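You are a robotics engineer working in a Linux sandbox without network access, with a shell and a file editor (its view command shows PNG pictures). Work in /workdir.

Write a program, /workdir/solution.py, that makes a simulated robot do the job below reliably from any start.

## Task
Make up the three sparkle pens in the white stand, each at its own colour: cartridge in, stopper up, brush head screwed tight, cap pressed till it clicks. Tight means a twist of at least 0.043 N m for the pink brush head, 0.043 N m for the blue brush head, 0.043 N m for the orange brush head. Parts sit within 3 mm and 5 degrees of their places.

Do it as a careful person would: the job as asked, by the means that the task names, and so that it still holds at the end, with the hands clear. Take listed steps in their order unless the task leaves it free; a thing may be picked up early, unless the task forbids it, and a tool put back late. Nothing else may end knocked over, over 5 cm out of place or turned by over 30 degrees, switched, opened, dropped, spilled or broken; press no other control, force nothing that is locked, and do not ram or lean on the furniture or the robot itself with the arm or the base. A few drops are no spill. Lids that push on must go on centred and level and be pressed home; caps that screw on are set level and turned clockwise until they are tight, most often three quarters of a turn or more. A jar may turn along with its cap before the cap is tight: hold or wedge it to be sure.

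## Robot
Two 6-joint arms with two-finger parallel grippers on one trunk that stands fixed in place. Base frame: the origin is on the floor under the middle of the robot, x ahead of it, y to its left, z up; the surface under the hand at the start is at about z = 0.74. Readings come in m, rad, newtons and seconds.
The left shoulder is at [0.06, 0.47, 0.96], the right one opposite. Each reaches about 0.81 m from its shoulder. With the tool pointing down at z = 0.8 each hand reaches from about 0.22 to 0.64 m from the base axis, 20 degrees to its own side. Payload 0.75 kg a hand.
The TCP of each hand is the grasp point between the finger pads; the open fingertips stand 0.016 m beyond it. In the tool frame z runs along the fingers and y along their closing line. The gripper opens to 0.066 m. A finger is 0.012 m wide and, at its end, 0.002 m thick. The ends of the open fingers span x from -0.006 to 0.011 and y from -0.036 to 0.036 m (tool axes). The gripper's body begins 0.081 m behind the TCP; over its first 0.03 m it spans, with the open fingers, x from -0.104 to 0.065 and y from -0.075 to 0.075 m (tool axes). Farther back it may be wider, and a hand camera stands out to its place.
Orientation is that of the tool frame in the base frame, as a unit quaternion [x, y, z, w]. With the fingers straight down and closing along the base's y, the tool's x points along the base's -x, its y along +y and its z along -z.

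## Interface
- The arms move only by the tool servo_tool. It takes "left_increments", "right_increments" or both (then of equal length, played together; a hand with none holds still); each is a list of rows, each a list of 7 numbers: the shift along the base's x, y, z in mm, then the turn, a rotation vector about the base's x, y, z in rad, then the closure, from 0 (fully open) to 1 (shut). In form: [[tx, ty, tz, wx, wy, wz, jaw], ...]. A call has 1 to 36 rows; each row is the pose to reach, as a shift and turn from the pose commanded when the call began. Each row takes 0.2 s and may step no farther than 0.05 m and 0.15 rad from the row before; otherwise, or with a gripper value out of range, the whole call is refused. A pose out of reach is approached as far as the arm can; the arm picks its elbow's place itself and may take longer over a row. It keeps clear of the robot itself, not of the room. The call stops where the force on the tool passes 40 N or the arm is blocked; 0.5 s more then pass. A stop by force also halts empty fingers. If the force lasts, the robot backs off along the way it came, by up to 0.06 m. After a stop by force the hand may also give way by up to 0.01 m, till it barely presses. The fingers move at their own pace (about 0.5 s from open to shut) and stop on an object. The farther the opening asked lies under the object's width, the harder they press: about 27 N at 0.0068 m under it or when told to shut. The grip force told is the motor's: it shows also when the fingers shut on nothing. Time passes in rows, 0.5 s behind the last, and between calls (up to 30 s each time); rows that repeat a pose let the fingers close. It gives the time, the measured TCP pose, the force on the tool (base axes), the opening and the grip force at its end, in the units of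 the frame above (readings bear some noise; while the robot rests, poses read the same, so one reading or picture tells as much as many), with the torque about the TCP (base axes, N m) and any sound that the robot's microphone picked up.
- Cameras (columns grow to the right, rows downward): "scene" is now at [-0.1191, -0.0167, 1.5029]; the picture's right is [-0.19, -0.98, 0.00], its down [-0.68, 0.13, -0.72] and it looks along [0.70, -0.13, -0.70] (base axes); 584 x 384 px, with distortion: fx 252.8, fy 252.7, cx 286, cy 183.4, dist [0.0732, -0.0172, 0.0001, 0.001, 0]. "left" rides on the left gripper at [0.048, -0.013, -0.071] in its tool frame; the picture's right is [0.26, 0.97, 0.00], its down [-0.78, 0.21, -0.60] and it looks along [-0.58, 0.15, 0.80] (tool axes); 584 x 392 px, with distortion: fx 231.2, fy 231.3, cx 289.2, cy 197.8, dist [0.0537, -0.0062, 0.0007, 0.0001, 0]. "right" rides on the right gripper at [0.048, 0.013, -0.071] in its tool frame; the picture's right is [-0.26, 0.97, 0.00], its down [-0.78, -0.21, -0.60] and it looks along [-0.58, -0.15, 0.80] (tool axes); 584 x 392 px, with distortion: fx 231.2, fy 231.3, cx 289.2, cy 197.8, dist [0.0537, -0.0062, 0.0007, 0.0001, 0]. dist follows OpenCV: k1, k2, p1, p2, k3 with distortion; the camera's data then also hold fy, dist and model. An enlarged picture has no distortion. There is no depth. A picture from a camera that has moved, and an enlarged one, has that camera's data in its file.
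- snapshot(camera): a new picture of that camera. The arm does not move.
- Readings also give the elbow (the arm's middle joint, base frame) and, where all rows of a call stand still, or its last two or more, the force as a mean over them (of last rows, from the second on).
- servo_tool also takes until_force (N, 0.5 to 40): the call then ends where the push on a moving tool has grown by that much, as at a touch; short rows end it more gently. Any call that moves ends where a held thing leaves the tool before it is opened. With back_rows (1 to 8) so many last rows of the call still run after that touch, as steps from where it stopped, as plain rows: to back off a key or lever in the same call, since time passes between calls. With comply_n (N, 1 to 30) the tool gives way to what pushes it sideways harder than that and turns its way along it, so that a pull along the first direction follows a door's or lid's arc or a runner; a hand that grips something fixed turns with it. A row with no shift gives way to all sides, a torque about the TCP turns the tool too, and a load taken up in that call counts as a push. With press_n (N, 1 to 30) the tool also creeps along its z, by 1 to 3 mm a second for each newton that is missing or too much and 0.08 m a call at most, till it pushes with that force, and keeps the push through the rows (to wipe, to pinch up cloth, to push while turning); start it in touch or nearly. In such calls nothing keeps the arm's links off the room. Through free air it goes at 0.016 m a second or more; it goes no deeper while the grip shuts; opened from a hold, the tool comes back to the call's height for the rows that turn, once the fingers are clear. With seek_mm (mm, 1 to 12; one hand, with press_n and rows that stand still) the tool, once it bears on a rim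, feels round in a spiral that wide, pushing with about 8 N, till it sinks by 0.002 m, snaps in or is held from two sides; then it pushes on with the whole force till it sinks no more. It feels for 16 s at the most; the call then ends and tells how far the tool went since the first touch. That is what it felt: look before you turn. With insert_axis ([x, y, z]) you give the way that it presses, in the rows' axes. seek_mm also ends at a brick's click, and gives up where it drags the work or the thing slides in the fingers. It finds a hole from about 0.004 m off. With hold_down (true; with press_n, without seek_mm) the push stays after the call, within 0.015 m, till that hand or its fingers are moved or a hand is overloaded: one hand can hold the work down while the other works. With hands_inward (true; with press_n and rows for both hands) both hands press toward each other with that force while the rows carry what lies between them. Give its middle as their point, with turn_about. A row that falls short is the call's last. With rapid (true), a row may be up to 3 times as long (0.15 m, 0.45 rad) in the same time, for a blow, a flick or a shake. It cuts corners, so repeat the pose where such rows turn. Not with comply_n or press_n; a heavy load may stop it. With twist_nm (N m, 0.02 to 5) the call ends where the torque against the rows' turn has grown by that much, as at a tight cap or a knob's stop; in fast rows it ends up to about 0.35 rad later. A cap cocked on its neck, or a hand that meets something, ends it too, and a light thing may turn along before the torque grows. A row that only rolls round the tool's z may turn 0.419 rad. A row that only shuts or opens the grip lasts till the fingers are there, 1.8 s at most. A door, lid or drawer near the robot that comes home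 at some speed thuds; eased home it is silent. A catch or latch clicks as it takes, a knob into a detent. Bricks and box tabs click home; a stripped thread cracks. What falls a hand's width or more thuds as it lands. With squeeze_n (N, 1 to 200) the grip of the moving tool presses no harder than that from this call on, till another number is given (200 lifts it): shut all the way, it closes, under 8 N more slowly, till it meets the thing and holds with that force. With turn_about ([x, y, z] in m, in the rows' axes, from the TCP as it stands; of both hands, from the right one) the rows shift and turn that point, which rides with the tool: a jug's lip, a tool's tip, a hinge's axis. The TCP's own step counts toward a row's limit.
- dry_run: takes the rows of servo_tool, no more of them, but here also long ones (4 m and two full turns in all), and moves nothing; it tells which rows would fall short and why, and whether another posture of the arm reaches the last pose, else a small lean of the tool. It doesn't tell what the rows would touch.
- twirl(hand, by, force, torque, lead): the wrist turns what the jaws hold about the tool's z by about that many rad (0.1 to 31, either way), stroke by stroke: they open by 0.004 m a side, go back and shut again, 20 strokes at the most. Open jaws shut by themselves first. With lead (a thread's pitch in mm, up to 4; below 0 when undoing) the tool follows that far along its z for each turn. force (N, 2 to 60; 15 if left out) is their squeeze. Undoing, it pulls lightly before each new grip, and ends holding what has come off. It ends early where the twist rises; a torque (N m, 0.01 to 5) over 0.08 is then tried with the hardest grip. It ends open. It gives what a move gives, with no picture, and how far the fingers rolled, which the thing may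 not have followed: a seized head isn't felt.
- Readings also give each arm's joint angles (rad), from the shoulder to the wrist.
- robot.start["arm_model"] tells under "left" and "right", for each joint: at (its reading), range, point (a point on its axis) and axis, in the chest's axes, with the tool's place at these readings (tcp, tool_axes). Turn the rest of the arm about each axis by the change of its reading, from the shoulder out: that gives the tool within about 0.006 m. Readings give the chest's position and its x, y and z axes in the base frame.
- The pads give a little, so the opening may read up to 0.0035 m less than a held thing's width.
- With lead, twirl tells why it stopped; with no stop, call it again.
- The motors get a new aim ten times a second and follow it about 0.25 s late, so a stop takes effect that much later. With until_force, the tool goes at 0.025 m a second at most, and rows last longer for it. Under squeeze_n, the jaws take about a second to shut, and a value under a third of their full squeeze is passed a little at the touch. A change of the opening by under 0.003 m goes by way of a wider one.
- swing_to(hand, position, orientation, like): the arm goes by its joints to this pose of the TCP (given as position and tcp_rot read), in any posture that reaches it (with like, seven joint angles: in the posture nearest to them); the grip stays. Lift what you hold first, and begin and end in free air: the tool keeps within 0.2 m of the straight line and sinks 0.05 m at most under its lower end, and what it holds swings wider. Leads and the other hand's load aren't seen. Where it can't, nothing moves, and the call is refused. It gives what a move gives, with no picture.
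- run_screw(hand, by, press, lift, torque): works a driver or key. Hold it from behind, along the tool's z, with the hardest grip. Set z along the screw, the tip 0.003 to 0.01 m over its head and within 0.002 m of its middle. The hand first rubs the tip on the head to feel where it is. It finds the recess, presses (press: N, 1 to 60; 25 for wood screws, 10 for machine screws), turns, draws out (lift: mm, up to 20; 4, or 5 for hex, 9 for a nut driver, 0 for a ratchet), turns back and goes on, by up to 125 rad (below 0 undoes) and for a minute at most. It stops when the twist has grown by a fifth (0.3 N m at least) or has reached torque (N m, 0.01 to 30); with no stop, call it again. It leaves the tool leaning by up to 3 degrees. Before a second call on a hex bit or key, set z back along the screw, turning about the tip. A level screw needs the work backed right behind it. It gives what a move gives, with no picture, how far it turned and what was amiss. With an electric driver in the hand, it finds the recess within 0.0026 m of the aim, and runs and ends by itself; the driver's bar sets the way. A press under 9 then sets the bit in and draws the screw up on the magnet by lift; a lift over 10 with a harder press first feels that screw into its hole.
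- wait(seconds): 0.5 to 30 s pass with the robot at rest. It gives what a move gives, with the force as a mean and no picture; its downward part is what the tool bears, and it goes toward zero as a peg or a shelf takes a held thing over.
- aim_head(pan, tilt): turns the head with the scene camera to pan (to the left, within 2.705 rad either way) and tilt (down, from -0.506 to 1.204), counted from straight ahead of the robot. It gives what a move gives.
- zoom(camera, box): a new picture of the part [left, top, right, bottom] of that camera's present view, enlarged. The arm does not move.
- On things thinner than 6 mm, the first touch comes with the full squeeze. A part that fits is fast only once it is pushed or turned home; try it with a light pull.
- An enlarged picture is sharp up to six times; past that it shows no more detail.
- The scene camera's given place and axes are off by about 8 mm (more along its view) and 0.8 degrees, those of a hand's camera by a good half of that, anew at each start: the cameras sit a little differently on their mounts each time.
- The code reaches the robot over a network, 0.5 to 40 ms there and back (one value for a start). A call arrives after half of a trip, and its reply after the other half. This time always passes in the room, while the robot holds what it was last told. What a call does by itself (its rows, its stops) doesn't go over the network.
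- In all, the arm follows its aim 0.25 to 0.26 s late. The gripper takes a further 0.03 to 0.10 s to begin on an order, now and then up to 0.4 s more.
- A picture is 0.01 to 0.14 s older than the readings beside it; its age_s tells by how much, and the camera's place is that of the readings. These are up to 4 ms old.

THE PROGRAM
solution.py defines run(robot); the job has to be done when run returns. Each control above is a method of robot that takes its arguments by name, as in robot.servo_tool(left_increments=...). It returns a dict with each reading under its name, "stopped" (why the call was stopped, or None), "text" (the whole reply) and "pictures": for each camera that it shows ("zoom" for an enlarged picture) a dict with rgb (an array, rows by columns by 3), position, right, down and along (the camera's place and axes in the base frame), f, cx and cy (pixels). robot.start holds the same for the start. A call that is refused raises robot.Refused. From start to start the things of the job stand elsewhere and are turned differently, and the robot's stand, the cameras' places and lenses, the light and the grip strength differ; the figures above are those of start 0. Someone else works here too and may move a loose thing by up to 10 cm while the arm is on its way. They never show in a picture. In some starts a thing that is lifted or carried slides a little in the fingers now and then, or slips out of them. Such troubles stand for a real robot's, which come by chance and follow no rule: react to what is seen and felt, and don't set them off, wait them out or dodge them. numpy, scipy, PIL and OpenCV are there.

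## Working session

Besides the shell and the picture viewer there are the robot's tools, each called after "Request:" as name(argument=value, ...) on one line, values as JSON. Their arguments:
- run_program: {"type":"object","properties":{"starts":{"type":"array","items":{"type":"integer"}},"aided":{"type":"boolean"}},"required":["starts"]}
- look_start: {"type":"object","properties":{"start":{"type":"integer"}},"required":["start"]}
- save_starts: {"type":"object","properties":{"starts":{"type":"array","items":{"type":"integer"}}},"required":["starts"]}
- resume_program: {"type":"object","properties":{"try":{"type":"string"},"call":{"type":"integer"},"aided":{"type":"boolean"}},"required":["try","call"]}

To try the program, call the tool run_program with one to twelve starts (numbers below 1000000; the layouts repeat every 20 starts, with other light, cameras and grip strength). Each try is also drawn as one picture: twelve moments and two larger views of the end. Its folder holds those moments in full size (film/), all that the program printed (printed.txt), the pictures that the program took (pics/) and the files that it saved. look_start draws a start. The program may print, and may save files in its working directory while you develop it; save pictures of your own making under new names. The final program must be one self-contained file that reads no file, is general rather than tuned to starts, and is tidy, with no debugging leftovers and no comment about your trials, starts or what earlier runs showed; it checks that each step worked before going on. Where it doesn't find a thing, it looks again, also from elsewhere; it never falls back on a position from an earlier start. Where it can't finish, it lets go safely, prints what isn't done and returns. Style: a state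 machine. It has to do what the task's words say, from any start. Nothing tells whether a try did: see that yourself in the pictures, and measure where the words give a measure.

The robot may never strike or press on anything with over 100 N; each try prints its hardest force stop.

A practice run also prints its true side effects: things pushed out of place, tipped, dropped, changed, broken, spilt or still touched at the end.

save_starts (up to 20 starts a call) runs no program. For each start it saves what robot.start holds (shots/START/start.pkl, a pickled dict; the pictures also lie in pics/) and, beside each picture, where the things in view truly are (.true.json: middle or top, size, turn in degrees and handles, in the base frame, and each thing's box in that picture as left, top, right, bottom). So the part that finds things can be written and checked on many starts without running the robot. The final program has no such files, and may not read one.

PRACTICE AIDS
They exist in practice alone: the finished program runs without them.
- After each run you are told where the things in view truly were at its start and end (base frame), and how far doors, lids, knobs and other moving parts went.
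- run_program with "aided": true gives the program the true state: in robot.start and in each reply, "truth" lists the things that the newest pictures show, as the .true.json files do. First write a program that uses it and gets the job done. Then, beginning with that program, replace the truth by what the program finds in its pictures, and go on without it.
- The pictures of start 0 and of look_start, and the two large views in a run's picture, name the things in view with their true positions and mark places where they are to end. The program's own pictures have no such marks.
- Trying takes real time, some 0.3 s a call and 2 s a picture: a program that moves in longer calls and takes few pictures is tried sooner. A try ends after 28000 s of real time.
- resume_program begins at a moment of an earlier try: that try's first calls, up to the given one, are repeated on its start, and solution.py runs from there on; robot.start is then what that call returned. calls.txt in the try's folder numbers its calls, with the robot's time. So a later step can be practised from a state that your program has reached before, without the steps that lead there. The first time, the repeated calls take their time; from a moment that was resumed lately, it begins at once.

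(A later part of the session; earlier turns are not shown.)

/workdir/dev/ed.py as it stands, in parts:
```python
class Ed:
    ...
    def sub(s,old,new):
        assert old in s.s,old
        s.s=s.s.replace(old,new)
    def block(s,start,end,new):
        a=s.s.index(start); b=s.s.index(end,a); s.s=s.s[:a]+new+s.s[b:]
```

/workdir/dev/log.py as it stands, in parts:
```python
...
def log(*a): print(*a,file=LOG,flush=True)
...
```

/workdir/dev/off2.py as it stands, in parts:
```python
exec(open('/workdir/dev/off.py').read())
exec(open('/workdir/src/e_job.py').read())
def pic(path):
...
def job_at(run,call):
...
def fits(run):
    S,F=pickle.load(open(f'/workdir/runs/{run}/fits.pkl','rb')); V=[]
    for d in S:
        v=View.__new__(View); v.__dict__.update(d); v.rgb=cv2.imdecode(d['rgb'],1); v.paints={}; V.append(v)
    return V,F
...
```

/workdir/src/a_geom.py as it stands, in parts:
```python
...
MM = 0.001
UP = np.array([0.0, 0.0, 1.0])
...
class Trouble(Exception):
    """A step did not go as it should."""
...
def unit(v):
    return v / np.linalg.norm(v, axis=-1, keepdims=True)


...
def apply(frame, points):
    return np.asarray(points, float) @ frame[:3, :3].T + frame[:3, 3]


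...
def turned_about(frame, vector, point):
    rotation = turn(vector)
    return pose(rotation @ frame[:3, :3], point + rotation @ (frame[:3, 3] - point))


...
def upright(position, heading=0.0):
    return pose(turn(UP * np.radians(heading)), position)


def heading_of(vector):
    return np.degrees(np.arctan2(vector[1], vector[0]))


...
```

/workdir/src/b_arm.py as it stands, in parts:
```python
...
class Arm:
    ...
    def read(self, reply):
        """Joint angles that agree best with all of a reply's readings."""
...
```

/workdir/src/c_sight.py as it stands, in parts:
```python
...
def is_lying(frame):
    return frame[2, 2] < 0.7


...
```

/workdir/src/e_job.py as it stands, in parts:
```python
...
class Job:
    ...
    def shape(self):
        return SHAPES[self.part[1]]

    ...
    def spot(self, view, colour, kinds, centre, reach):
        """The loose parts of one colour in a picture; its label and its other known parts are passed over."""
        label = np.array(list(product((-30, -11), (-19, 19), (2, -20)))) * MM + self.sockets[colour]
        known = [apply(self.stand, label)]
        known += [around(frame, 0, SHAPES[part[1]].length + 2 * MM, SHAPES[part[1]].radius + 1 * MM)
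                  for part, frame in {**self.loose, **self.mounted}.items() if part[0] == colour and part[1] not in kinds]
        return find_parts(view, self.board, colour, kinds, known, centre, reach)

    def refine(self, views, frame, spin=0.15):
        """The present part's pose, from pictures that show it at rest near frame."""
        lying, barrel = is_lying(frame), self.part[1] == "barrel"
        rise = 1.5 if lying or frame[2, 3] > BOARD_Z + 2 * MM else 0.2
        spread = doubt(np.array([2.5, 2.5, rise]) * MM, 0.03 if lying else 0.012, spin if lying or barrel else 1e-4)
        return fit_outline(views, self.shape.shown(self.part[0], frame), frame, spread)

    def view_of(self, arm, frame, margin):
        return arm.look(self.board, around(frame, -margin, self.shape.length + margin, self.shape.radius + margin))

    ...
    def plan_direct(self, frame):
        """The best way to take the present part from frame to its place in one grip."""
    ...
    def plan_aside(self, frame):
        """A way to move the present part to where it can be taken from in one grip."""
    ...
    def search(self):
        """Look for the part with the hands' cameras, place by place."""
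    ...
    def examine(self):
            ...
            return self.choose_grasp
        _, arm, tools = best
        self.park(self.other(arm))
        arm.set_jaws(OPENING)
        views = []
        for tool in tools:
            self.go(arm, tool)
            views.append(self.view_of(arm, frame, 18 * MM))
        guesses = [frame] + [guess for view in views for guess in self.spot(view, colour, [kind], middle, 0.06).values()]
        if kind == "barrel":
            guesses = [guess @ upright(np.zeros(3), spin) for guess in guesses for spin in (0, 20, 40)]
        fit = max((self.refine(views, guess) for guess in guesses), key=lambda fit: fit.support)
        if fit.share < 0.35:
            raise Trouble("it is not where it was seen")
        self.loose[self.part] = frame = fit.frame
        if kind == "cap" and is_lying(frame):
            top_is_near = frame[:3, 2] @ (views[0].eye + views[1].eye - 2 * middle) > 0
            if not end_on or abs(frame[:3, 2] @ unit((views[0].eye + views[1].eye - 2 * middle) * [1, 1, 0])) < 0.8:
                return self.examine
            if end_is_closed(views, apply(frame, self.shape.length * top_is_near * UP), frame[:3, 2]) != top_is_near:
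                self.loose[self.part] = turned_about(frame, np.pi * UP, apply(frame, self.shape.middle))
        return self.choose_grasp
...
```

```bash
cd /workdir; grep -v "pano\|stops so far" runs/035_start25/log.txt | awk '/DROP/{n++} n==2' | cut -c1-190 | sed 's/stock True \[[^]]*\] ax\[[^]]*\] h[-0-9.]* //' | head -120
```

```text
   DROP at [332.6  12.2 853.7] ax[25.5  3.8] h-102.2
   !! left ['heard: thud']
   EXC Trouble('the part is not in the fingers')
[465 t=572 r=494] recover ('blue', 'cartridge')
[467 t=574 r=495] survey ('blue', 'cartridge')
   pcap(282,-288) phea(489,-352) pcar(303,78) bcap(289,-380) bcar(361,16L10) bhea(343,-272) ocap(326,-167) ohea(390,-314) 1440
   truth {'centre': [0.389, 0.02, 0.756], 'yaw': 100.0, 'tilt': 90, 'foot_top_z': [0.751, 0.761]}
[477 t=580 r=504] examine ('blue', 'cartridge')
   fit#31 refine [361.9  16.6 757.2] ax[56.5  9.8] h9.8 d[0.8 0.9 1.4] share 0.67 len 225
   fit#32 refine [361.8  16.6 757.2] ax[56.5  9.8] h9.8 d[1.8 1.5 1.4] share 0.67 len 225
   fit#33 refine [361.9  16.6 757.3] ax[56.4  9.8] h9.8 d[0.  1.3 1.5] share 0.67 len 225
   truth {'centre': [0.389, 0.02, 0.756], 'yaw': 100.0, 'tilt': 90, 'foot_top_z': [0.751, 0.761]}
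[487 t=596 r=516] choose_grasp ('blue', 'cartridge')
   EXC Trouble('neither hand can take it')
[487 t=596 r=516] recover ('blue', 'cartridge')
[489 t=602 r=519] survey ('blue', 'cartridge')
   pcap(282,-288) phea(489,-352) pcar(303,78) bcap(289,-380) bcar(361,16L10) bhea(343,-272) ocap(326,-167) ohea(389,-314) 1440
   truth {'centre': [0.389, 0.02, 0.756], 'yaw': 100.0, 'tilt': 90, 'foot_top_z': [0.751, 0.761]}
[500 t=612 r=528] search ('blue', 'cartridge')
[506 t=622 r=536] examine ('blue', 'cartridge')
   fit#34 refine [361.6  17.1 757.7] ax[56.4 10. ] h10.0 d[3.3 1.4 1.9] share 0.74 len 265
   fit#35 refine [361.6  17.2 757.7] ax[56.5  9.8] h9.8 d[0.3 2.1 1.9] share 0.74 len 264
   fit#36 refine [361.6  17.2 757.7] ax[56.5  9.8] h9.8 d[0.4 1.8 1.9] share 0.74 len 265
   truth {'centre': [0.389, 0.02, 0.756], 'yaw': 100.0, 'tilt': 90, 'foot_top_z': [0.751, 0.761]}
[517 t=643 r=548] choose_grasp ('blue', 'cartridge')
   plan 28.1 left h-170 t5 -> h-110 t5 aside=True open18 goal [348.9 129.2 755.9] ax[19.6 53.8] h70.0
[517 t=643 r=560] approach ('blue', 'cartridge')
   fit#37 refine [362.7  16.4 758.1] ax[56.4  9.9] h10.0 d[ 1.2 -0.8  0.5] share 0.75 len 118
   truth {'centre': [0.389, 0.02, 0.756], 'yaw': 100.0, 'tilt': 90, 'foot_top_z': [0.751, 0.761]}
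[522 t=664 r=569] pick ('blue', 'cartridge')
   settle True n1 miss[-0.3  0.3 -1.1] rot[-0. -0. -0.]
   lower True n8 miss[-0.   0.4 -0.8] F[-3.9, 4.7, 3.2]
   settle True n0 miss[-0.   0.4 -0.8] rot[0.5 0.6 0.3]
   shut 7.1 12.9N
[537 t=680 r=578] put_aside ('blue', 'cartridge')
   settle True n2 miss[0.7 0.3 3.6] rot[-0.4 -0.3  0.2]
   lower False n7 miss[-0.6  0.8 -0.5] F[3.5, -2.8, 4.1]
[549 t=696 r=589] survey ('blue', 'cartridge')
   pcap(282,-288) phea(489,-352) pcar(303,78) bcap(289,-380) bcar(349,126L70) bhea(343,-272) ocap(327,-167) ohea(390,-314) 1442
   truth {'centre': [0.351, 0.161, 0.756], 'yaw': -20.0, 'tilt': 90, 'foot_top_z': [0.751, 0.761]}
[560 t=705 r=599] search ('blue', 'cartridge')
[566 t=716 r=605] examine ('blue', 'cartridge')
   fit#38 refine [359.4 123.6 755.5] ax[ 0.7 57.3] h89.3 d[10.8 -2.2 -0.3] share 0.00 len 0
   EXC Trouble('it is not where it was seen')
[577 t=738 r=619] recover ('blue', 'cartridge')
[579 t=743 r=622] survey ('blue', 'cartridge')
   pcap(282,-288) phea(489,-352) pcar(303,78) bcap(289,-380) bcar(407,50L89) bhea(343,-272) ocap(326,-167) ohea(389,-314) 1440
   truth {'centre': [0.396, 0.088, 0.756], 'yaw': 179.0, 'tilt': 90, 'foot_top_z': [0.751, 0.761]}
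[590 t=752 r=631] examine ('blue', 'cartridge')
   fit#39 refine [399.7  45.3 752.9] ax[-0.5 57.3] h90.5 d[-7.3 -5.  -2.9] share 0.12 len 38
   EXC Trouble('it is not where it was seen')
[600 t=767 r=641] recover ('blue', 'cartridge')
[602 t=772 r=644] survey ('blue', 'cartridge')
   pcap(282,-288) phea(489,-352) pcar(303,78) bcap(289,-380) bcar(407,50L89) bhea(343,-272) ocap(326,-167) ohea(390,-314) 1438
   truth {'centre': [0.396, 0.088, 0.756], 'yaw': 179.0, 'tilt': 90, 'foot_top_z': [0.751, 0.761]}
[612 t=778 r=653] examine ('blue', 'cartridge')
   fit#40 refine [406.5  51.3 756.2] ax[ 0.3 57.3] h89.7 d[-0.5  1.1  0.4] share 0.45 len 144
   fit#41 refine [406.2  49.8 755.5] ax[ 0.8 57.3] h89.2 d[ 0.3  0.6 -0.3] share 0.44 len 141
   truth {'centre': [0.396, 0.088, 0.756], 'yaw': 179.0, 'tilt': 90, 'foot_top_z': [0.751, 0.761]}
[621 t=792 r=662] choose_grasp ('blue', 'cartridge')
   EXC Trouble('neither hand can take it')
[621 t=792 r=663] recover ('blue', 'cartridge')
[623 t=798 r=665] survey ('blue', 'cartridge')
   pcap(282,-288) phea(489,-352) pcar(303,78) bcap(289,-380) bcar(407,50L89) bhea(344,-272) ocap(326,-167) ohea(389,-314) 1445
   truth {'centre': [0.396, 0.088, 0.756], 'yaw': 179.0, 'tilt': 90, 'foot_top_z': [0.751, 0.761]}
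[633 t=805 r=675] search ('blue', 'cartridge')
[639 t=815 r=681] examine ('blue', 'cartridge')
   fit#42 refine [398.9  48.1 750.8] ax[-0.3 57.3] h90.3 d[-6.9 -1.8 -5. ] share 0.18 len 55
   EXC Trouble('it is not where it was seen')
[649 t=834 r=693] recover ('blue', 'cartridge')
[651 t=840 r=695] survey ('blue', 'cartridge')
   pcap(282,-288) phea(489,-352) pcar(303,78) bcap(289,-380) bcar(407,50L89) bhea(343,-272) ocap(326,-167) ohea(389,-314) 1440
   truth {'centre': [0.396, 0.088, 0.756], 'yaw': 179.0, 'tilt': 90, 'foot_top_z': [0.751, 0.761]}
[662 t=847 r=705] examine ('blue', 'cartridge')
   fit#43 refine [408.   49.8 755.1] ax[-1.1 57.3] h91.1 d[ 1.  -0.4 -0.7] share 0.65 len 233
   fit#44 refine [405.7  51.7 757.6] ax[ 1.1 57.3] h88.9 d[-1.8  0.3  1.8] share 0.68 len 244
   fit#45 refine [407.8  50.  755.3] ax[-1.  57.3] h91.0 d[ 0.5 -1.5 -0.5] share 0.65 len 236
   truth {'centre': [0.396, 0.088, 0.756], 'yaw': 179.0, 'tilt': 90, 'foot_top_z': [0.751, 0.761]}
[671 t=862 r=716] choose_grasp ('blue', 'cartridge')
   EXC Trouble('neither hand can take it')
[671 t=862 r=717] recover ('blue', 'cartridge')
[673 t=869 r=720] survey ('blue', 'cartridge')
   pcap(282,-288) phea(489,-352) pcar(303,78) bcap(289,-380) bcar(407,51L89) bhea(343,-272) ocap(326,-167) ohea(390,-314) 1440
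   truth {'centre': [0.396, 0.088, 0.756], 'yaw': 179.0, 'tilt': 90, 'foot_top_z': [0.751, 0.761]}
[683 t=875 r=729] examine ('blue', 'cartridge')
   fit#46 refine [406.3  51.2 756.1] ax[-0.1 57.3] h90.1 d[-0.5  0.4  0.3] share 0.48 len 151
   fit#47 refine [406.   47.8 755.4] ax[ 0.5 57.3] h89.5 d[ 0.  -0.9 -0.4] share 0.45 len 141
   truth {'centre': [0.396, 0.088, 0.756], 'yaw': 179.0, 'tilt': 90, 'foot_top_z': [0.751, 0.761]}
[692 t=889 r=740] choose_grasp ('blue', 'cartridge')
   EXC Trouble('neither hand can take it')
[692 t=889 r=741] recover ('blue', 'cartridge')
[694 t=895 r=743] survey ('blue', 'cartridge')
   pcap(282,-288) phea(489,-352) pcar(302,78) bcap(289,-380) bcar(407,51L89) bhea(343,-272) ocap(326,-167) ohea(389,-314) 1434
   truth {'centre': [0.29, 0.075, 0.793], 'yaw': -90.0, 'tilt': 0, 'foot_top_z': [0.752, 0.834]}
[704 t=902 r=752] choose_grasp ('pink', 'cartridge')
   plan 29.4 right h60 t25 -> h45 t25 aside=False open24 goal [401.  -26.1 789. ] ax[0. 0.] h-15.1
[704 t=902 r=753] approach ('pink', 'cartridge')
   fit#48 refine [301.2  77.6 752. ] ax[-0.1  0.3] h0.0 d[-1.3 -0.4  0. ] share 0.54 len 53
   truth {'centre': [0.29, 0.075, 0.793], 'yaw': -90.0, 'tilt': 0, 'foot_top_z': [0.752, 0.834]}
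[710 t=916 r=763] pick ('pink', 'cartridge')
   settle True n2 miss[ 0.7 -0.5  0.5] rot[-0.1 -0.  -0.2]
   lower True n5 miss[0.8 0.2 1.6] F[-1.0, 0.1, 2.0]
   settle True n0 miss[0.8 0.2 1.6] rot[-0.8  0.2 -0.2]
   shut 7.0 20.2N
[723 t=930 r=773] align ('pink', 'cartridge')
   watch 2 h-60 t29 0.34
   settle True n2 miss[-0.5 -0.2  0.8] rot[-0.2  0.2  0. ]
   fit#49 measure_place [400.6 -25.9 758. ] ax[ 0.3 -0.1] h-59.5 d[-0.3  0.1  0. ] share 0.87 len 87
   fit#50 measure_hold [401.6 -26.  879.7] ax[0.2 0.6] h-15.1 d[0.2 0.1 4.7] share 0.80 len 183
   watch 2 h-60 t29 0.34
   settle True n1 miss[ 0.1  0.6 -0.9] rot[ 0.7 -0.  -0. ]
   fit#51 measure_place [400.5 -25.9 758. ] ax[ 0.4 -0.2] h-59.5 d[-0.1 -0.   0. ] share 0.86 len 89
   fit#52 measure_hold [400.7 -26.5 876.5] ax[-0.1  0.8] h-15.0 d[ 0.3 -0.  -0.2] share 0.81 len 186
[741 t=947 r=790] insert ('pink', 'cartridge')
   lower True n7 miss[ 0.2 -0.3  0.5] F[0.5, 1.2, 2.2]
   lower True n5 miss[0.1 0.3 0.3] F[0.7, 1.1, 2.7]
   lower True n7 miss[ 0.1 -0.2  0.6] F[-0.5, 0.2, 1.7]
[762 t=966 r=806] inspect ('pink', 'cartridge')
   watch 2 h-60 t29 0.34
   fit#53 measure_seat [401.  -25.9 771.1] ax[-0.1  0.1] h-14.7 d[-0.1  0.3 -1.4] share 0.62 len 32
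```

```bash
cd /workdir; cat src/c_sight.py | sed -n 130,315p; cat dev/showfit.py
```

```text
        step = np.zeros_like(best)
        if stage < 2:
            votes, cloud = 4 * strength[::2], scope * np.eye(len(best))
            for _ in range(5):
                trials = step + dice.normal(size=(1200, len(best))) @ cloud
                index = np.clip(40.5 + trials @ slope[::2].T / (offsets[1] - offsets[0]), 0, 80).astype(int)
                merit = votes[np.arange(len(votes)), index].sum(1) - 0.5 * ((best + trials) ** 2).sum(1)
                elite = trials[np.argsort(-merit)[:25]]
                step = elite[:5].mean(0)
                cloud = (elite - step)[:len(best) * 3] / np.sqrt(len(best) * 3)
                cloud = np.linalg.cholesky(cloud.T @ cloud + 1e-4 * np.eye(len(best))).T
            scope = 0.3
        else:
            peak = (strength * np.exp(-0.5 * (offsets * stage / offsets[-1]) ** 2)).argmax(1)
            height = strength[np.arange(len(peak)), peak]
            crest = np.maximum(strength - 0.7 * height[:, None], 0) * (np.abs(offsets - offsets[peak, None]) < 2 * width)
            error, scale = crest @ offsets / (crest.sum(1) + 1e-9), max(0.5 * MM, 0.8 * grain)
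            for _ in range(4):
                fits = ramp(height, 0.04, 0.14) / (1 + ((error - slope @ step) / scale) ** 2) ** 2
                weighted = slope.T * fits / (2 * scale) ** 2
                step = np.linalg.solve(weighted @ slope + np.eye(len(best)), weighted @ error - best)
        best = best + step
        change = spread @ best
        centre = apply(start, pivot) + change[:3]
        frame = turned_about(shifted(start, change[:3]), change[3:], centre)
    fits *= ramp(painted.mean(), 0.15, 0.45)
    return Fit(frame, fits.mean(), fits.sum() * 0.8 * MM)


def find_rectangle(view, image, centre, half, pitch, headings):
    """The level frame near centre of the rectangle within which the image stands out most, and by how much."""
    points, band, best = lattice(half + 0.24, pitch), 4 * pitch, (-np.inf, None)
    within = (np.abs(points) < 0.24 - band).all(-1)
    for heading in headings:
        world = apply(upright(centre, heading), points)
        flat = sample(image, view.project(world))
        sizes = [2 * np.round((half[::-1] + grown) / pitch - 0.5).astype(int) + 1 for grown in (-band, 0, band)]
        inner, whole, outer = [cv2.boxFilter(flat, -1, tuple(map(int, size)), normalize=False) for size in sizes]
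        areas = np.diff([size.prod() for size in sizes])
        score = within * ((whole - inner) / areas[0] - (outer - whole) / areas[1])
        if score.max() > best[0]:
            best = score.max(), upright(world.reshape(-1, 3)[score.argmax()], heading)
    return best[1], best[0]


def label_shows(view, colour, label):
    """How much of a label shows that colour, on its top or its front: glare may bleach either."""
    return (view.at(colour, label) > 0.6).mean(0).max()


def label_colours(view, stand):
    """For each socket, how much its label shows of each colour."""
    return np.array([[label_shows(view, colour, apply(stand, socket + LABEL)) for colour in TINTS] for socket in SOCKETS])


def floor_under(board, points):
    on_board = (np.abs(apply(inverse(board), points)[..., :2]) < BOARD_HALF).all(-1)
    return np.where(on_board, BOARD_Z, TABLE_Z)


def is_lying(frame):
    return frame[2, 2] < 0.7


def resting(view, board, shape, pixel, heading=None):
    """The part at rest with its middle at that pixel: upright, or lying with its top toward heading."""
    rise = shape.middle[2] + shape.long * RACK_HEIGHT / 2 if heading is None else shape.radius
    floor = floor_under(board, view.on_level(pixel, BOARD_Z + rise)[0])
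    middle = view.on_level(pixel, floor + rise)[0]
    if heading is None:
        return upright(middle - UP * rise)
    rotation = turn(UP * np.radians(heading)) @ turn([0, np.pi / 2, 0])
    return pose(rotation, middle - rotation @ shape.middle)


def fill(image, outline, value):
    cv2.fillConvexPoly(image, np.round(outline * 8).astype(np.int32), value, shift=3)


def match_part(view, evidence, pieces, frame, search):
    """Slide a part's sketch over the picture: the pixels it explains at best, their share of it, and its shift."""
    drawn = outlines(view, pieces, frame)
    corners = np.concatenate([outline for _, _, outline in drawn])
    low, high = np.floor(corners.min(0)).astype(int), np.ceil(corners.max(0)).astype(int) + 1
    canvas = np.zeros((high - low)[::-1], np.uint8)
    for k, (_, _, outline) in enumerate(drawn):
        fill(canvas, outline - low, k + 1)
    window = np.stack(np.meshgrid(*[np.arange(a - search, b + search) for a, b in zip(low, high)]), -1)
    shown = view.inside(window, 0)
    gain = sum(cv2.matchTemplate(sample(evidence[paint], window) * shown, np.float32(canvas == k + 1), cv2.TM_CCORR)
               for k, (paint, _, _) in enumerate(drawn))
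    row, column = np.unravel_index(gain.argmax(), gain.shape)
    return gain.max(), gain.max() / max(1, np.count_nonzero(canvas)), np.array([column, row]) - search


def find_parts(view, board, colour, kinds, known, centre, reach):
    """The poses, by kind, of this colour's loose parts that the picture shows standing or lying near centre.

    known lists the point clouds of other things of that colour.
    """
    grain = np.linalg.norm(centre - view.eye) / view.f
    size = 2 * int(1.3 * MM / grain) + 1
    tint = cv2.morphologyEx(ramp(view.paint(colour), 0.44, 0.58), cv2.MORPH_CLOSE, np.ones((size, size)))
    for points in known:
        fill(tint, cv2.convexHull(view.project(points).astype(np.float32))[:, 0], 0.2)
    white = cv2.morphologyEx(view.paint("white"), cv2.MORPH_TOPHAT, np.ones((int(14 * MM / grain),) * 2))
    evidence = {colour: 1.7 * tint - 0.7, "white": 2 * white - 0.6, "black": view.paint("black") - 0.3}
    blobs = cv2.connectedComponents(np.uint8(tint > 0.5))[1]
    guesses = []
    for blob in np.nonzero(np.bincount(blobs.ravel()) * grain ** 2 > 40 * MM ** 2)[0][1:]:
        pixels = np.argwhere(blobs == blob)[:, ::-1].astype(float)
        spots = view.on_level(pixels, BOARD_Z + 8 * MM)
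        place = apply(inverse(board), spots.mean(0))[:2]
        astray = (place < WORK_AREA[0]).any() or (place > WORK_AREA[1]).any()
        if astray or np.linalg.norm(spots.mean(0) - centre) > reach or np.ptp(pixels, axis=0).max() * grain > 0.2:
            continue
        main = heading_of(np.linalg.eigh(np.cov(spots.T))[1][:, -1])
        for kind in kinds:
            shape = SHAPES[kind]
            search = int(max(shape.length / 4 / grain, np.ptp(pixels, axis=0).max() / 3))
            for heading in [None, *(main + np.arange(0, 360, 180 if shape.long else 30))]:
                frame = resting(view, board, shape, pixels.mean(0), heading)
                gain, share, shift = match_part(view, evidence, shape.shown(colour, frame), frame, search)
                frame = resting(view, board, shape, pixels.mean(0) + shift, heading)
                guesses.append((gain * (1.12 if heading is None else 1), share, kind, frame))
    found = {}
    for _, _, kind, frame in sorted((g for g in guesses if g[1] > 0.25), key=lambda guess: -guess[0]):
        pieces = SHAPES[kind].shown(colour, frame)
        if kind not in found and match_part(view, evidence, pieces, frame, 1)[1] > 0.25:
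            found[kind] = frame
            for _, _, outline in outlines(view, pieces, frame):
                fill(evidence[colour], outline, -0.7)
    return found


def end_is_closed(views, centre, axis):
    """Whether two pictures show one flat pattern across a glittery tube's end, and not its inside."""
    across = unit(np.cross(axis, UP))
    frame = pose(np.c_[across, np.cross(axis, across), axis], centre)
    first, second = [sample(view.rgb.mean(2).astype(np.float32), view.project(apply(frame, lattice([h, h], 0.2 * MM))))
                     for view, h in zip(views, (4.4 * MM, 5.6 * MM))]
    first, second = [image - cv2.GaussianBlur(image, (0, 0), 6) for image in (first, second)]
    return cv2.matchTemplate(second, first, cv2.TM_CCOEFF_NORMED).max() > 0.55


def panorama(robot, wide, board):
    """One sharp picture of the board and its margin, pieced together from enlarged ones."""
    limit = np.array(wide.rgb.shape[1::-1])
    corners = wide.project(apply(board, lattice(BOARD_HALF + 0.11, 25 * MM))).reshape(-1, 2)
    low, high = np.maximum(corners.min(0), 0), np.minimum(corners.max(0), limit)
    times, tile = 5.3, limit / 5.3
    cx, cy = (wide.matrix[:2, 2] - low) * times
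    right, down, along, position = wide.told[:3].T
    whole = View(dict(rgb=np.zeros((*((high - low) * times).astype(int)[::-1], 3), np.uint8), position=position,
                      right=right, down=down, along=along, f=wide.f * times, cx=cx, cy=cy))
    counts = np.ceil((high - low - 6) / (tile - 6)).astype(int)
    for left, top in product(*[np.linspace(a, b, n) for a, b, n in zip(low, high - tile, counts)]):
        part = wide.enlarged(robot, "scene", (left, top, left + tile[0], top + tile[1]))
        warp = whole.matrix @ whole.told[:3, :3].T @ part.told[:3, :3] @ np.linalg.inv(part.matrix)
        cv2.warpPerspective(part.rgb, warp, whole.rgb.shape[1::-1], whole.rgb, borderMode=cv2.BORDER_TRANSPARENT)
    return whole


def find_fixtures(view, board):
    """Balls (x, y, z, radius) that stand for the racks and pegs on the board, its rim, and the leaflet behind it."""
    pitch = 3 * MM
    points = apply(board, lattice(BOARD_HALF - [22 * MM, 16 * MM], pitch))
    balls = []
    for paint, height, least, most in (("wood", 7 * MM, 30, 260), ("pale", RACK_HEIGHT, 1200, 12000)):
        raised = cv2.morphologyEx(np.uint8(view.at(paint, points + UP * height) > 0.5), cv2.MORPH_OPEN, np.ones((2, 2)))
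        blobs = cv2.connectedComponents(raised)[1]
        area = np.bincount(blobs.ravel())[blobs] * (pitch / MM) ** 2
        chosen = (blobs > 0) & (area > least) & (area < most)
        if height == RACK_HEIGHT:
            chosen = cv2.morphologyEx(np.uint8(chosen), cv2.MORPH_CLOSE, np.ones((9, 9))) > 0
            chosen[1::2] = chosen[:, 1::2] = False
        balls.append(points[chosen] + UP * (height - 2 * MM))
    face = apply(board, lattice(BOARD_HALF - 2 * MM, 6 * MM)) - UP * 2 * MM
    balls += [face[0], face[-1], face[:, 0], face[:, -1]]
    behind = apply(board, lattice([0.07, 0.42], pitch) + [BOARD_HALF[0] + 0.07, 0, TABLE_Z - BOARD_Z])
    paper = cv2.morphologyEx(np.uint8(view.at("white", behind) > 0.5), cv2.MORPH_OPEN, np.ones((3, 9)))
    columns = np.nonzero(paper.any(0))[0][::5]
    foot = behind[paper.argmax(0)[columns], columns] - board[:3, 0] * 5 * MM
    balls += [foot + rise * (UP + 0.3 * board[:3, 0]) for rise in np.arange(0, 0.28, 0.015)]
    balls = np.concatenate(balls)
    return np.c_[balls, np.full(len(balls), 2 * MM)]
exec(open('/workdir/dev/off2.py').read())
run=sys.argv[1]; V,F=fits(run); ims=[]
for k in map(int,sys.argv[2:]):
    f=F[k]
    for n in f['views']:
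        im=draw(V[n],[(f['pieces'],f['fit'][0])]); cv2.putText(im,f"{k} {f['who']} {f['fit'][1]:.2f}",(5,20),0,0.6,(255,255,0),2); ims.append(im)
save(ims,cols=2 if len(ims)<=4 else 3 if len(ims)%3==0 and len(ims)<7 else 4)
```

```bash
cd /workdir; python3 dev/showfit.py 035_start25 31 38 39 43; cp v/a.png v/b.png;  python3 dev/showfit.py 035_start23 27 36
```

```text
(no output)
```

View /workdir/v/b.png

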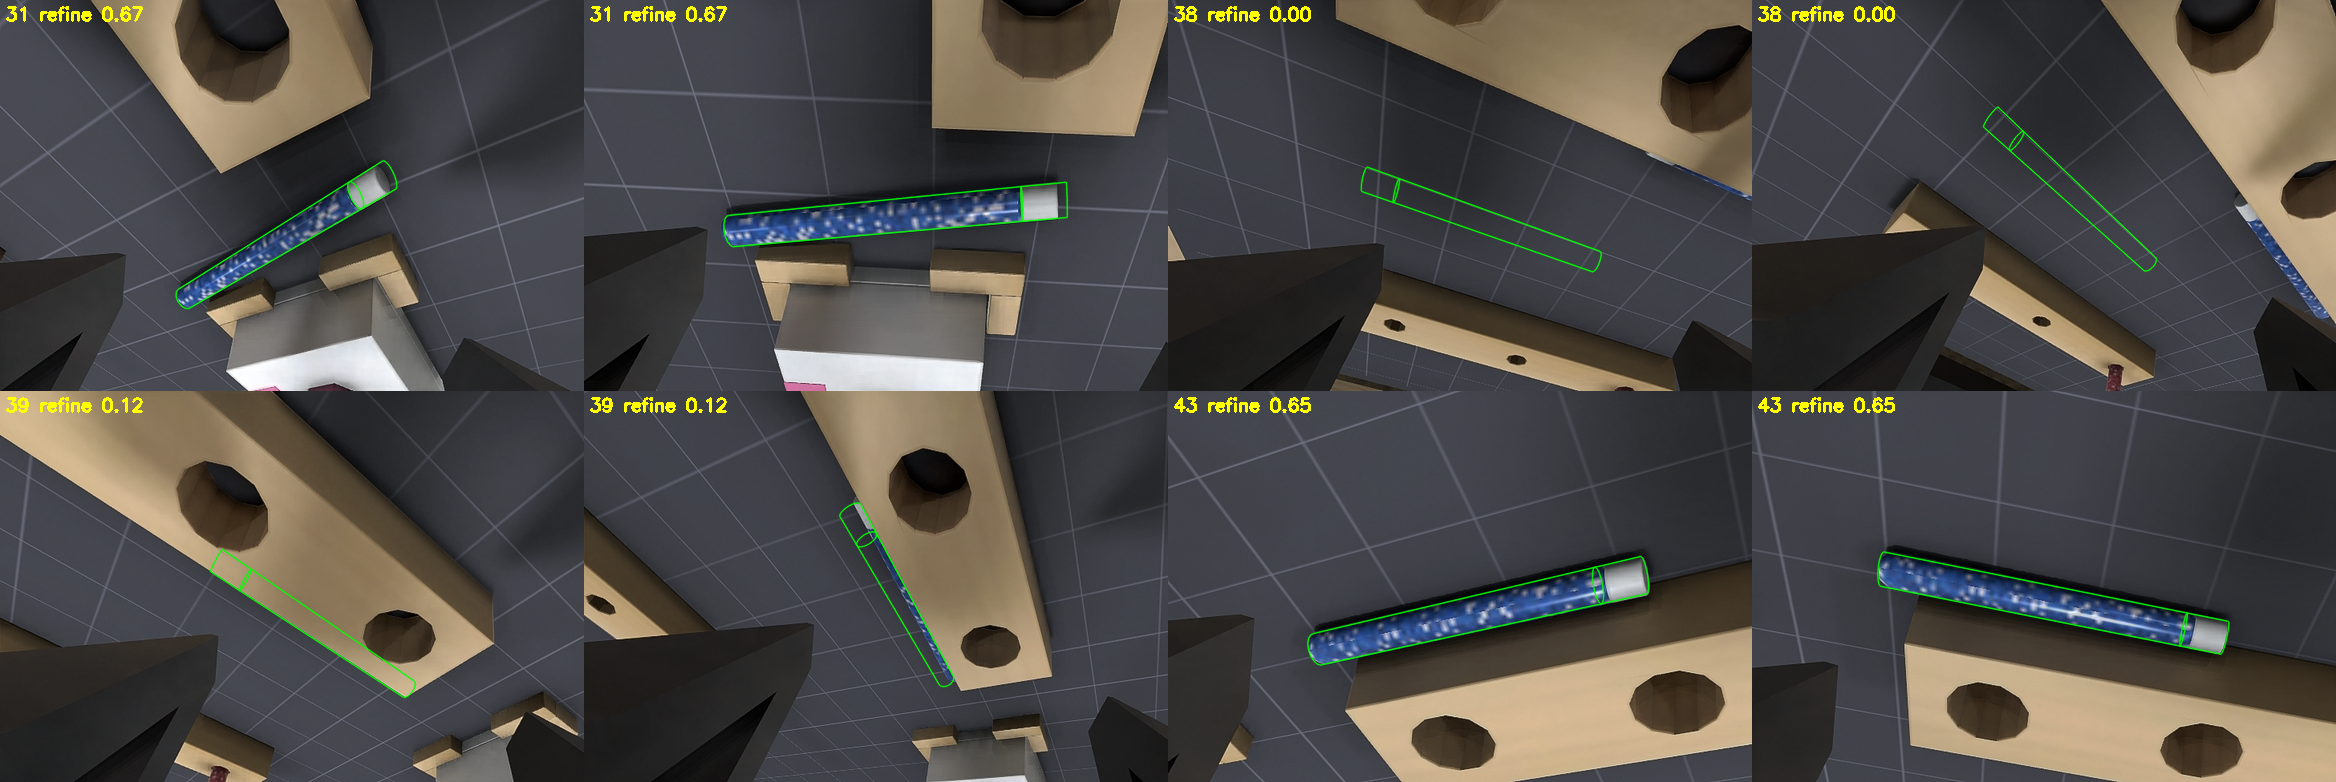

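View /workdir/v/a.png

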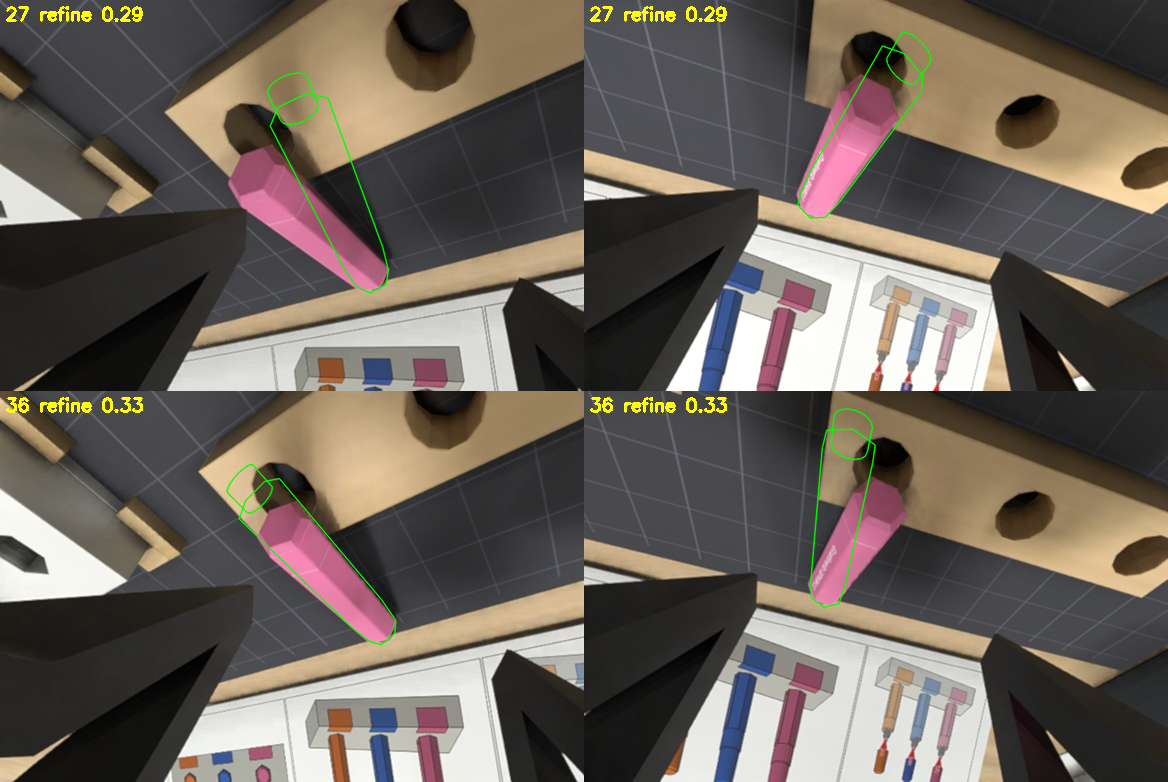

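```bash
cd /workdir; cat > dev/t29.py <<'E'
import re,sys,glob
for r in sys.argv[1:]:
  for f in sorted(glob.glob(f'runs/{r}_*/log.txt')):
    st=part=None; seen={}
    for l in open(f):
        m=re.match(r"\[\d+ t=\d+ r=\d+\] (\w+) (.*)",l)
        if m: st,part=m[1],m[2]; continue
        m=re.search(r"truth .*'yaw': (\S+), 'tilt': (\d+)",l)
        if m and st=='inspect' and 'head' in part: seen.setdefault(part[2:5],[]).append(float(m[1]))
    print(f.split('/')[1],{c:round((y[0]-y[-1])%360+720) for c,y in seen.items()})
E
python3 dev/t29.py 035; sed -n 1,135p src/a_geom.py; sed -n 1,12p runs/035_start21/calls.txt | cut -c1-250
```

```text
035_start21 {'pin': 901, 'blu': 900, 'ora': 901}
035_start22 {'pin': 901, 'blu': 900, 'ora': 898}
035_start23 {'blu': 900, 'ora': 900}
035_start24 {'pin': 901, 'blu': 904, 'ora': 904}
035_start25 {'pin': 901, 'ora': 900}
035_start27 {'pin': 902, 'blu': 904, 'ora': 902}
from collections import Counter
from copy import copy
from functools import lru_cache
from itertools import product
from typing import NamedTuple

import cv2
import numpy as np
from scipy.ndimage import gaussian_filter1d
from scipy.spatial import ConvexHull
from scipy.spatial.distance import cdist
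from scipy.spatial.transform import Rotation

MM = 0.001
UP = np.array([0.0, 0.0, 1.0])
BOARD_Z = 0.752            # the board's face; all heights are reckoned from it
TABLE_Z = BOARD_Z - 12 * MM
BOARD_HALF = np.array([165, 360]) * MM
GRID = 25.4 * MM           # pitch of the grid printed on the board


class Trouble(Exception):
    """A step did not go as it should."""


# ---------------------------------------------------------------- geometry

def unit(v):
    return v / np.linalg.norm(v, axis=-1, keepdims=True)


def turn(vector):
    return cv2.Rodrigues(np.asarray(vector, float))[0]


def turn_vector(matrix):
    return Rotation.from_matrix(matrix).as_rotvec()


def pose(rotation=np.eye(3), position=(0, 0, 0)):
    u, _, vt = np.linalg.svd(rotation)
    result = np.eye(4)
    result[:3, :3], result[:3, 3] = u @ vt, position
    return result


def inverse(frame):
    return pose(frame[:3, :3].T, -frame[:3, :3].T @ frame[:3, 3])


def apply(frame, points):
    return np.asarray(points, float) @ frame[:3, :3].T + frame[:3, 3]


def shifted(frame, shift):
    return pose(frame[:3, :3], frame[:3, 3] + shift)


def turned_about(frame, vector, point):
    rotation = turn(vector)
    return pose(rotation @ frame[:3, :3], point + rotation @ (frame[:3, 3] - point))


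def gap(target, frame):
    """The shift and the turn, in base axes, that lead from frame to target."""
    return np.r_[target[:3, 3] - frame[:3, 3], turn_vector(target[:3, :3] @ frame[:3, :3].T)]


def moved(frame, step):
    return pose(turn(step[3:]) @ frame[:3, :3], frame[:3, 3] + step[:3])


def upright(position, heading=0.0):
    return pose(turn(UP * np.radians(heading)), position)


def heading_of(vector):
    return np.degrees(np.arctan2(vector[1], vector[0]))


def angle_about(axis, start, end):
    return np.arctan2(axis @ np.cross(start, end), start @ end - (axis @ start) * (axis @ end))


def lattice(half, pitch):
    """Points of a level rectangle round the origin, as an array of rows (x) by columns (y)."""
    x, y = [np.arange(-round(h / pitch), round(h / pitch) + 1) * pitch for h in half]
    return np.stack(np.broadcast_arrays(x[:, None], y[None], 0.0), -1)


def tool_pose(point, heading, tilt, in_tool=(0, 0, 0)):
    """Jaws level, fingers leaning tilt degrees from plumb toward heading, in_tool on point."""
    h, t = np.radians([heading, tilt])
    z = np.array([np.sin(t) * np.cos(h), np.sin(t) * np.sin(h), -np.cos(t)])
    y = np.array([-np.sin(h), np.cos(h), 0.0])
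    rotation = np.c_[np.cross(y, z), y, z]
    return pose(rotation, point - rotation @ np.asarray(in_tool, float))


# ---------------------------------------------------------------- cameras

# Each colour's direction in log chroma (red and blue over green), and the level from which it counts as that colour.
TINTS = {"pink": ((0.8, 0.8), 0.19), "blue": ((-0.6, 0.6), 0.10), "orange": ((0.85, -0.15), 0.24)}


def ramp(values, low, high):
    return np.clip((values - low) / (high - low), 0, 1).astype(np.float32)


class View:
    """A picture together with the pose of the camera that took it."""

    def __init__(self, picture):
        self.rgb = picture["rgb"]
        self.told = pose(np.c_[picture["right"], picture["down"], picture["along"]], picture["position"])
        self.frame = self.told
        self.f = picture["f"]
        self.matrix = np.array([[self.f, 0, picture["cx"]], [0, picture.get("fy", self.f), picture["cy"]], [0, 0, 1]])
        self.dist = np.array(picture.get("dist", np.zeros(5)), float)
        self.ground = np.array([60.0, 60.0, 65.0])
        self.paints = {}

    @property
    def eye(self):
        return self.frame[:3, 3]

    def project(self, points):
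        c = (np.asarray(points, float) - self.eye) @ self.frame[:3, :3]
        depth = np.maximum(c[..., 2], 0.3 * np.linalg.norm(c, axis=-1))
        x, y = c[..., 0] / depth, c[..., 1] / depth
        k1, k2, p1, p2 = self.dist[:4]
        r2 = x * x + y * y
        g = 1 + k1 * r2 + k2 * r2 * r2
        bent = np.stack([x * g + 2 * p1 * x * y + p2 * (r2 + 2 * x * x),
                         y * g + 2 * p2 * x * y + p1 * (r2 + 2 * y * y)], -1)
1 1.0 s servo_tool
2 3.7 s servo_tool
3 4.6 s servo_tool
4 8.4 s servo_tool
5 9.5 s aim_head
6 9.5 s snapshot
7 9.7 s zoom
8 9.7 s zoom
9 9.7 s zoom
10 9.8 s zoom
11 9.8 s zoom
12 9.8 s zoom
```

```bash
cd /workdir; cat > /tmp/e.py <<'E'
exec(open('dev/ed.py').read())
with Ed('src/c_sight.py') as e:
    e.sub('''def fill(image, outline, value):''','''def leaning(frame, shape, eye):
    """The poses in which a lying part looks the same from eye, with one of its ends resting on something."""
    ends = apply(frame, [0 * UP, shape.length * UP])
    for (low, high), rise in product((ends, ends[::-1]), (15 * MM, 30 * MM)):
        raised = high + (eye - high) * rise / (eye - high)[2]
        yield turned_about(frame, np.cross(unit(high - low), unit(raised - low)), low)


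def fill(image, outline, value):''')
with Ed('src/e_job.py') as e:
    e.block('''        guesses = [frame] + [guess for view in views''','''        if fit.share < 0.35:
            raise Trouble("it is not where''','''        fit = max((self.refine(views, guess) for guess in self.guesses(views, frame)), key=lambda fit: fit.support)
''')
    e.sub('''    def view_of(self, arm, frame, margin):''','''    def guesses(self, views, frame):
        """The poses from which to refine that of the present part, last seen at frame."""
        (colour, kind), guesses = self.part, [frame]
        for view in views:
            for guess in self.spot(view, colour, [kind], apply(frame, self.shape.middle), 0.06).values():
                guesses += [guess, *leaning(guess, self.shape, view.eye)] if self.shape.long and is_lying(guess) else [guess]
        return [guess @ upright(np.zeros(3), spin) for guess in guesses for spin in (0, 20, 40)[:3 if kind == "barrel" else 1]]

    def view_of(self, arm, frame, margin):''')
E
cat dev/ed.py; python3 /tmp/e.py; grep -n -B3 -A6 "self.guesses" src/e_job.py
cat > dev/t30.py <<'E'
exec(open('/workdir/dev/off2.py').read())
import time
run='035_start23'; V,F=fits(run)
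for call,k in ((305,27),(331,36),(352,45)):
    job=job_at(run,call); views=[V[n] for n in F[k]['views']]; frame=job.loose[job.part]; t=time.time()
    R=[job.refine(views,g) for g in job.guesses(views,frame)]
    print(time.time()-t,[round(r.share,2) for r in R]); fit=max(R,key=lambda f:f.support)
    print((apply(fit.frame,job.shape.middle)/MM).round(1),np.degrees(np.arccos(fit.frame[2,2])),heading_of(fit.frame[:3,2]),fit.share)
    job.loose[job.part]=fit.frame
    p=job.plan_direct(fit.frame) or job.plan_aside(fit.frame); print(p and (p.merit,p.arm.side,p.aside,p.grip.opening,p.goal.round(3)))
E
python3 dev/t30.py
```

```text
class Ed:
    def __init__(s,f): s.p='/workdir/'+f; s.s=open(s.p).read()
    def __enter__(s): return s
    def __exit__(s,t,*a):
        if t is None: open(s.p,'w').write(s.s)
    def sub(s,old,new):
        assert old in s.s,old
        s.s=s.s.replace(old,new)
    def block(s,start,end,new):
        a=s.s.index(start); b=s.s.index(end,a); s.s=s.s[:a]+new+s.s[b:]
475-        for tool in tools:
476-            self.go(arm, tool)
477-            views.append(self.view_of(arm, frame, 18 * MM))
478:        fit = max((self.refine(views, guess) for guess in self.guesses(views, frame)), key=lambda fit: fit.support)
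479-        if fit.share < 0.35:
480-            raise Trouble("it is not where it was seen")
481-        self.loose[self.part] = frame = fit.frame
482-        if kind == "cap" and is_lying(frame):
483-            top_is_near = frame[:3, 2] @ (views[0].eye + views[1].eye - 2 * middle) > 0
484-            if not end_on or abs(frame[:3, 2] @ unit((views[0].eye + views[1].eye - 2 * middle) * [1, 1, 0])) < 0.8:
2.8555142879486084 [np.float64(0.29), np.float64(0.29), np.float64(0.27), np.float64(0.23), np.float64(0.21), np.float64(0.25), np.float64(0.22), np.float64(0.2), np.float64(0.22), np.float64(0.18), np.float64(0.18), np.float64(0.18), np.float64(0.27), np.float64(0.15), np.float64(0.27), np.float64(0.58), np.float64(0.47), np.float64(0.71), np.float64(0.26), np.float64(0.26), np.float64(0.27), np.float64(0.25), np.float64(0.55), np.float64(0.18), np.float64(0.43), np.float64(0.65), np.float64(0.43), np.float64(0.21), np.float64(0.19), np.float64(0.2), np.float64(0.15), np.float64(0.14), np.float64(0.14)]
[553.8 121.2 773.8] 108.7319609236512 -9.003540591274614 0.711306160288456
(np.float64(13.791648232236849), 'left', True, 0.034, array([[ 0.46,  0.1 , -0.88,  0.42],
       [-0.48, -0.81, -0.34,  0.04],
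       [-0.75,  0.58, -0.32,  0.78],
       [ 0.  ,  0.  ,  0.  ,  1.  ]]))
2.8359498977661133 [np.float64(0.33), np.float64(0.3), np.float64(0.32), np.float64(0.27), np.float64(0.23), np.float64(0.28), np.float64(0.25), np.float64(0.22), np.float64(0.24), np.float64(0.2), np.float64(0.19), np.float64(0.2), np.float64(0.25), np.float64(0.23), np.float64(0.28), np.float64(0.54), np.float64(0.25), np.float64(0.55), np.float64(0.26), np.float64(0.25), np.float64(0.25), np.float64(0.3), np.float64(0.59), np.float64(0.19), np.float64(0.57), np.float64(0.66), np.float64(0.3), np.float64(0.21), np.float64(0.18), np.float64(0.2), np.float64(0.15), np.float64(0.15), np.float64(0.17)]
[557.6 120.5 772.4] 71.12551309224578 170.83560888108894 0.6629850159496552
(np.float64(15.569776940488122), 'left', False, 0.034, array([[ 1.  ,  0.  ,  0.  ,  0.48],
       [-0.  ,  1.  ,  0.  ,  0.02],
       [ 0.  ,  0.  ,  1.  ,  0.76],
       [ 0.  ,  0.  ,  0.  ,  1.  ]]))
2.7754390239715576 [np.float64(0.18), np.float64(0.17), np.float64(0.17), np.float64(0.28), np.float64(0.33), np.float64(0.31), np.float64(0.5), np.float64(0.64), np.float64(0.37), np.float64(0.49), np.float64(0.69), np.float64(0.48), np.float64(0.32), np.float64(0.31), np.float64(0.31), np.float64(0.28), np.float64(0.29), np.float64(0.21), np.float64(0.28), np.float64(0.17), np.float64(0.3), np.float64(0.27), np.float64(0.18), np.float64(0.26), np.float64(0.3), np.float64(0.23), np.float64(0.28), np.float64(0.32), np.float64(0.3), np.float64(0.35), np.float64(0.38), np.float64(0.33), np.float64(0.52)]
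[554.5 121.9 774.2] 71.9183499751118 171.98409307273835 0.6917471595363774
(np.float64(22.440085796267507), 'left', False, 0.034, array([[ 1.  ,  0.  ,  0.  ,  0.48],
       [-0.  ,  1.  ,  0.  ,  0.02],
       [ 0.  ,  0.  ,  1.  ,  0.76],
       [ 0.  ,  0.  ,  0.  ,  1.  ]]))
```

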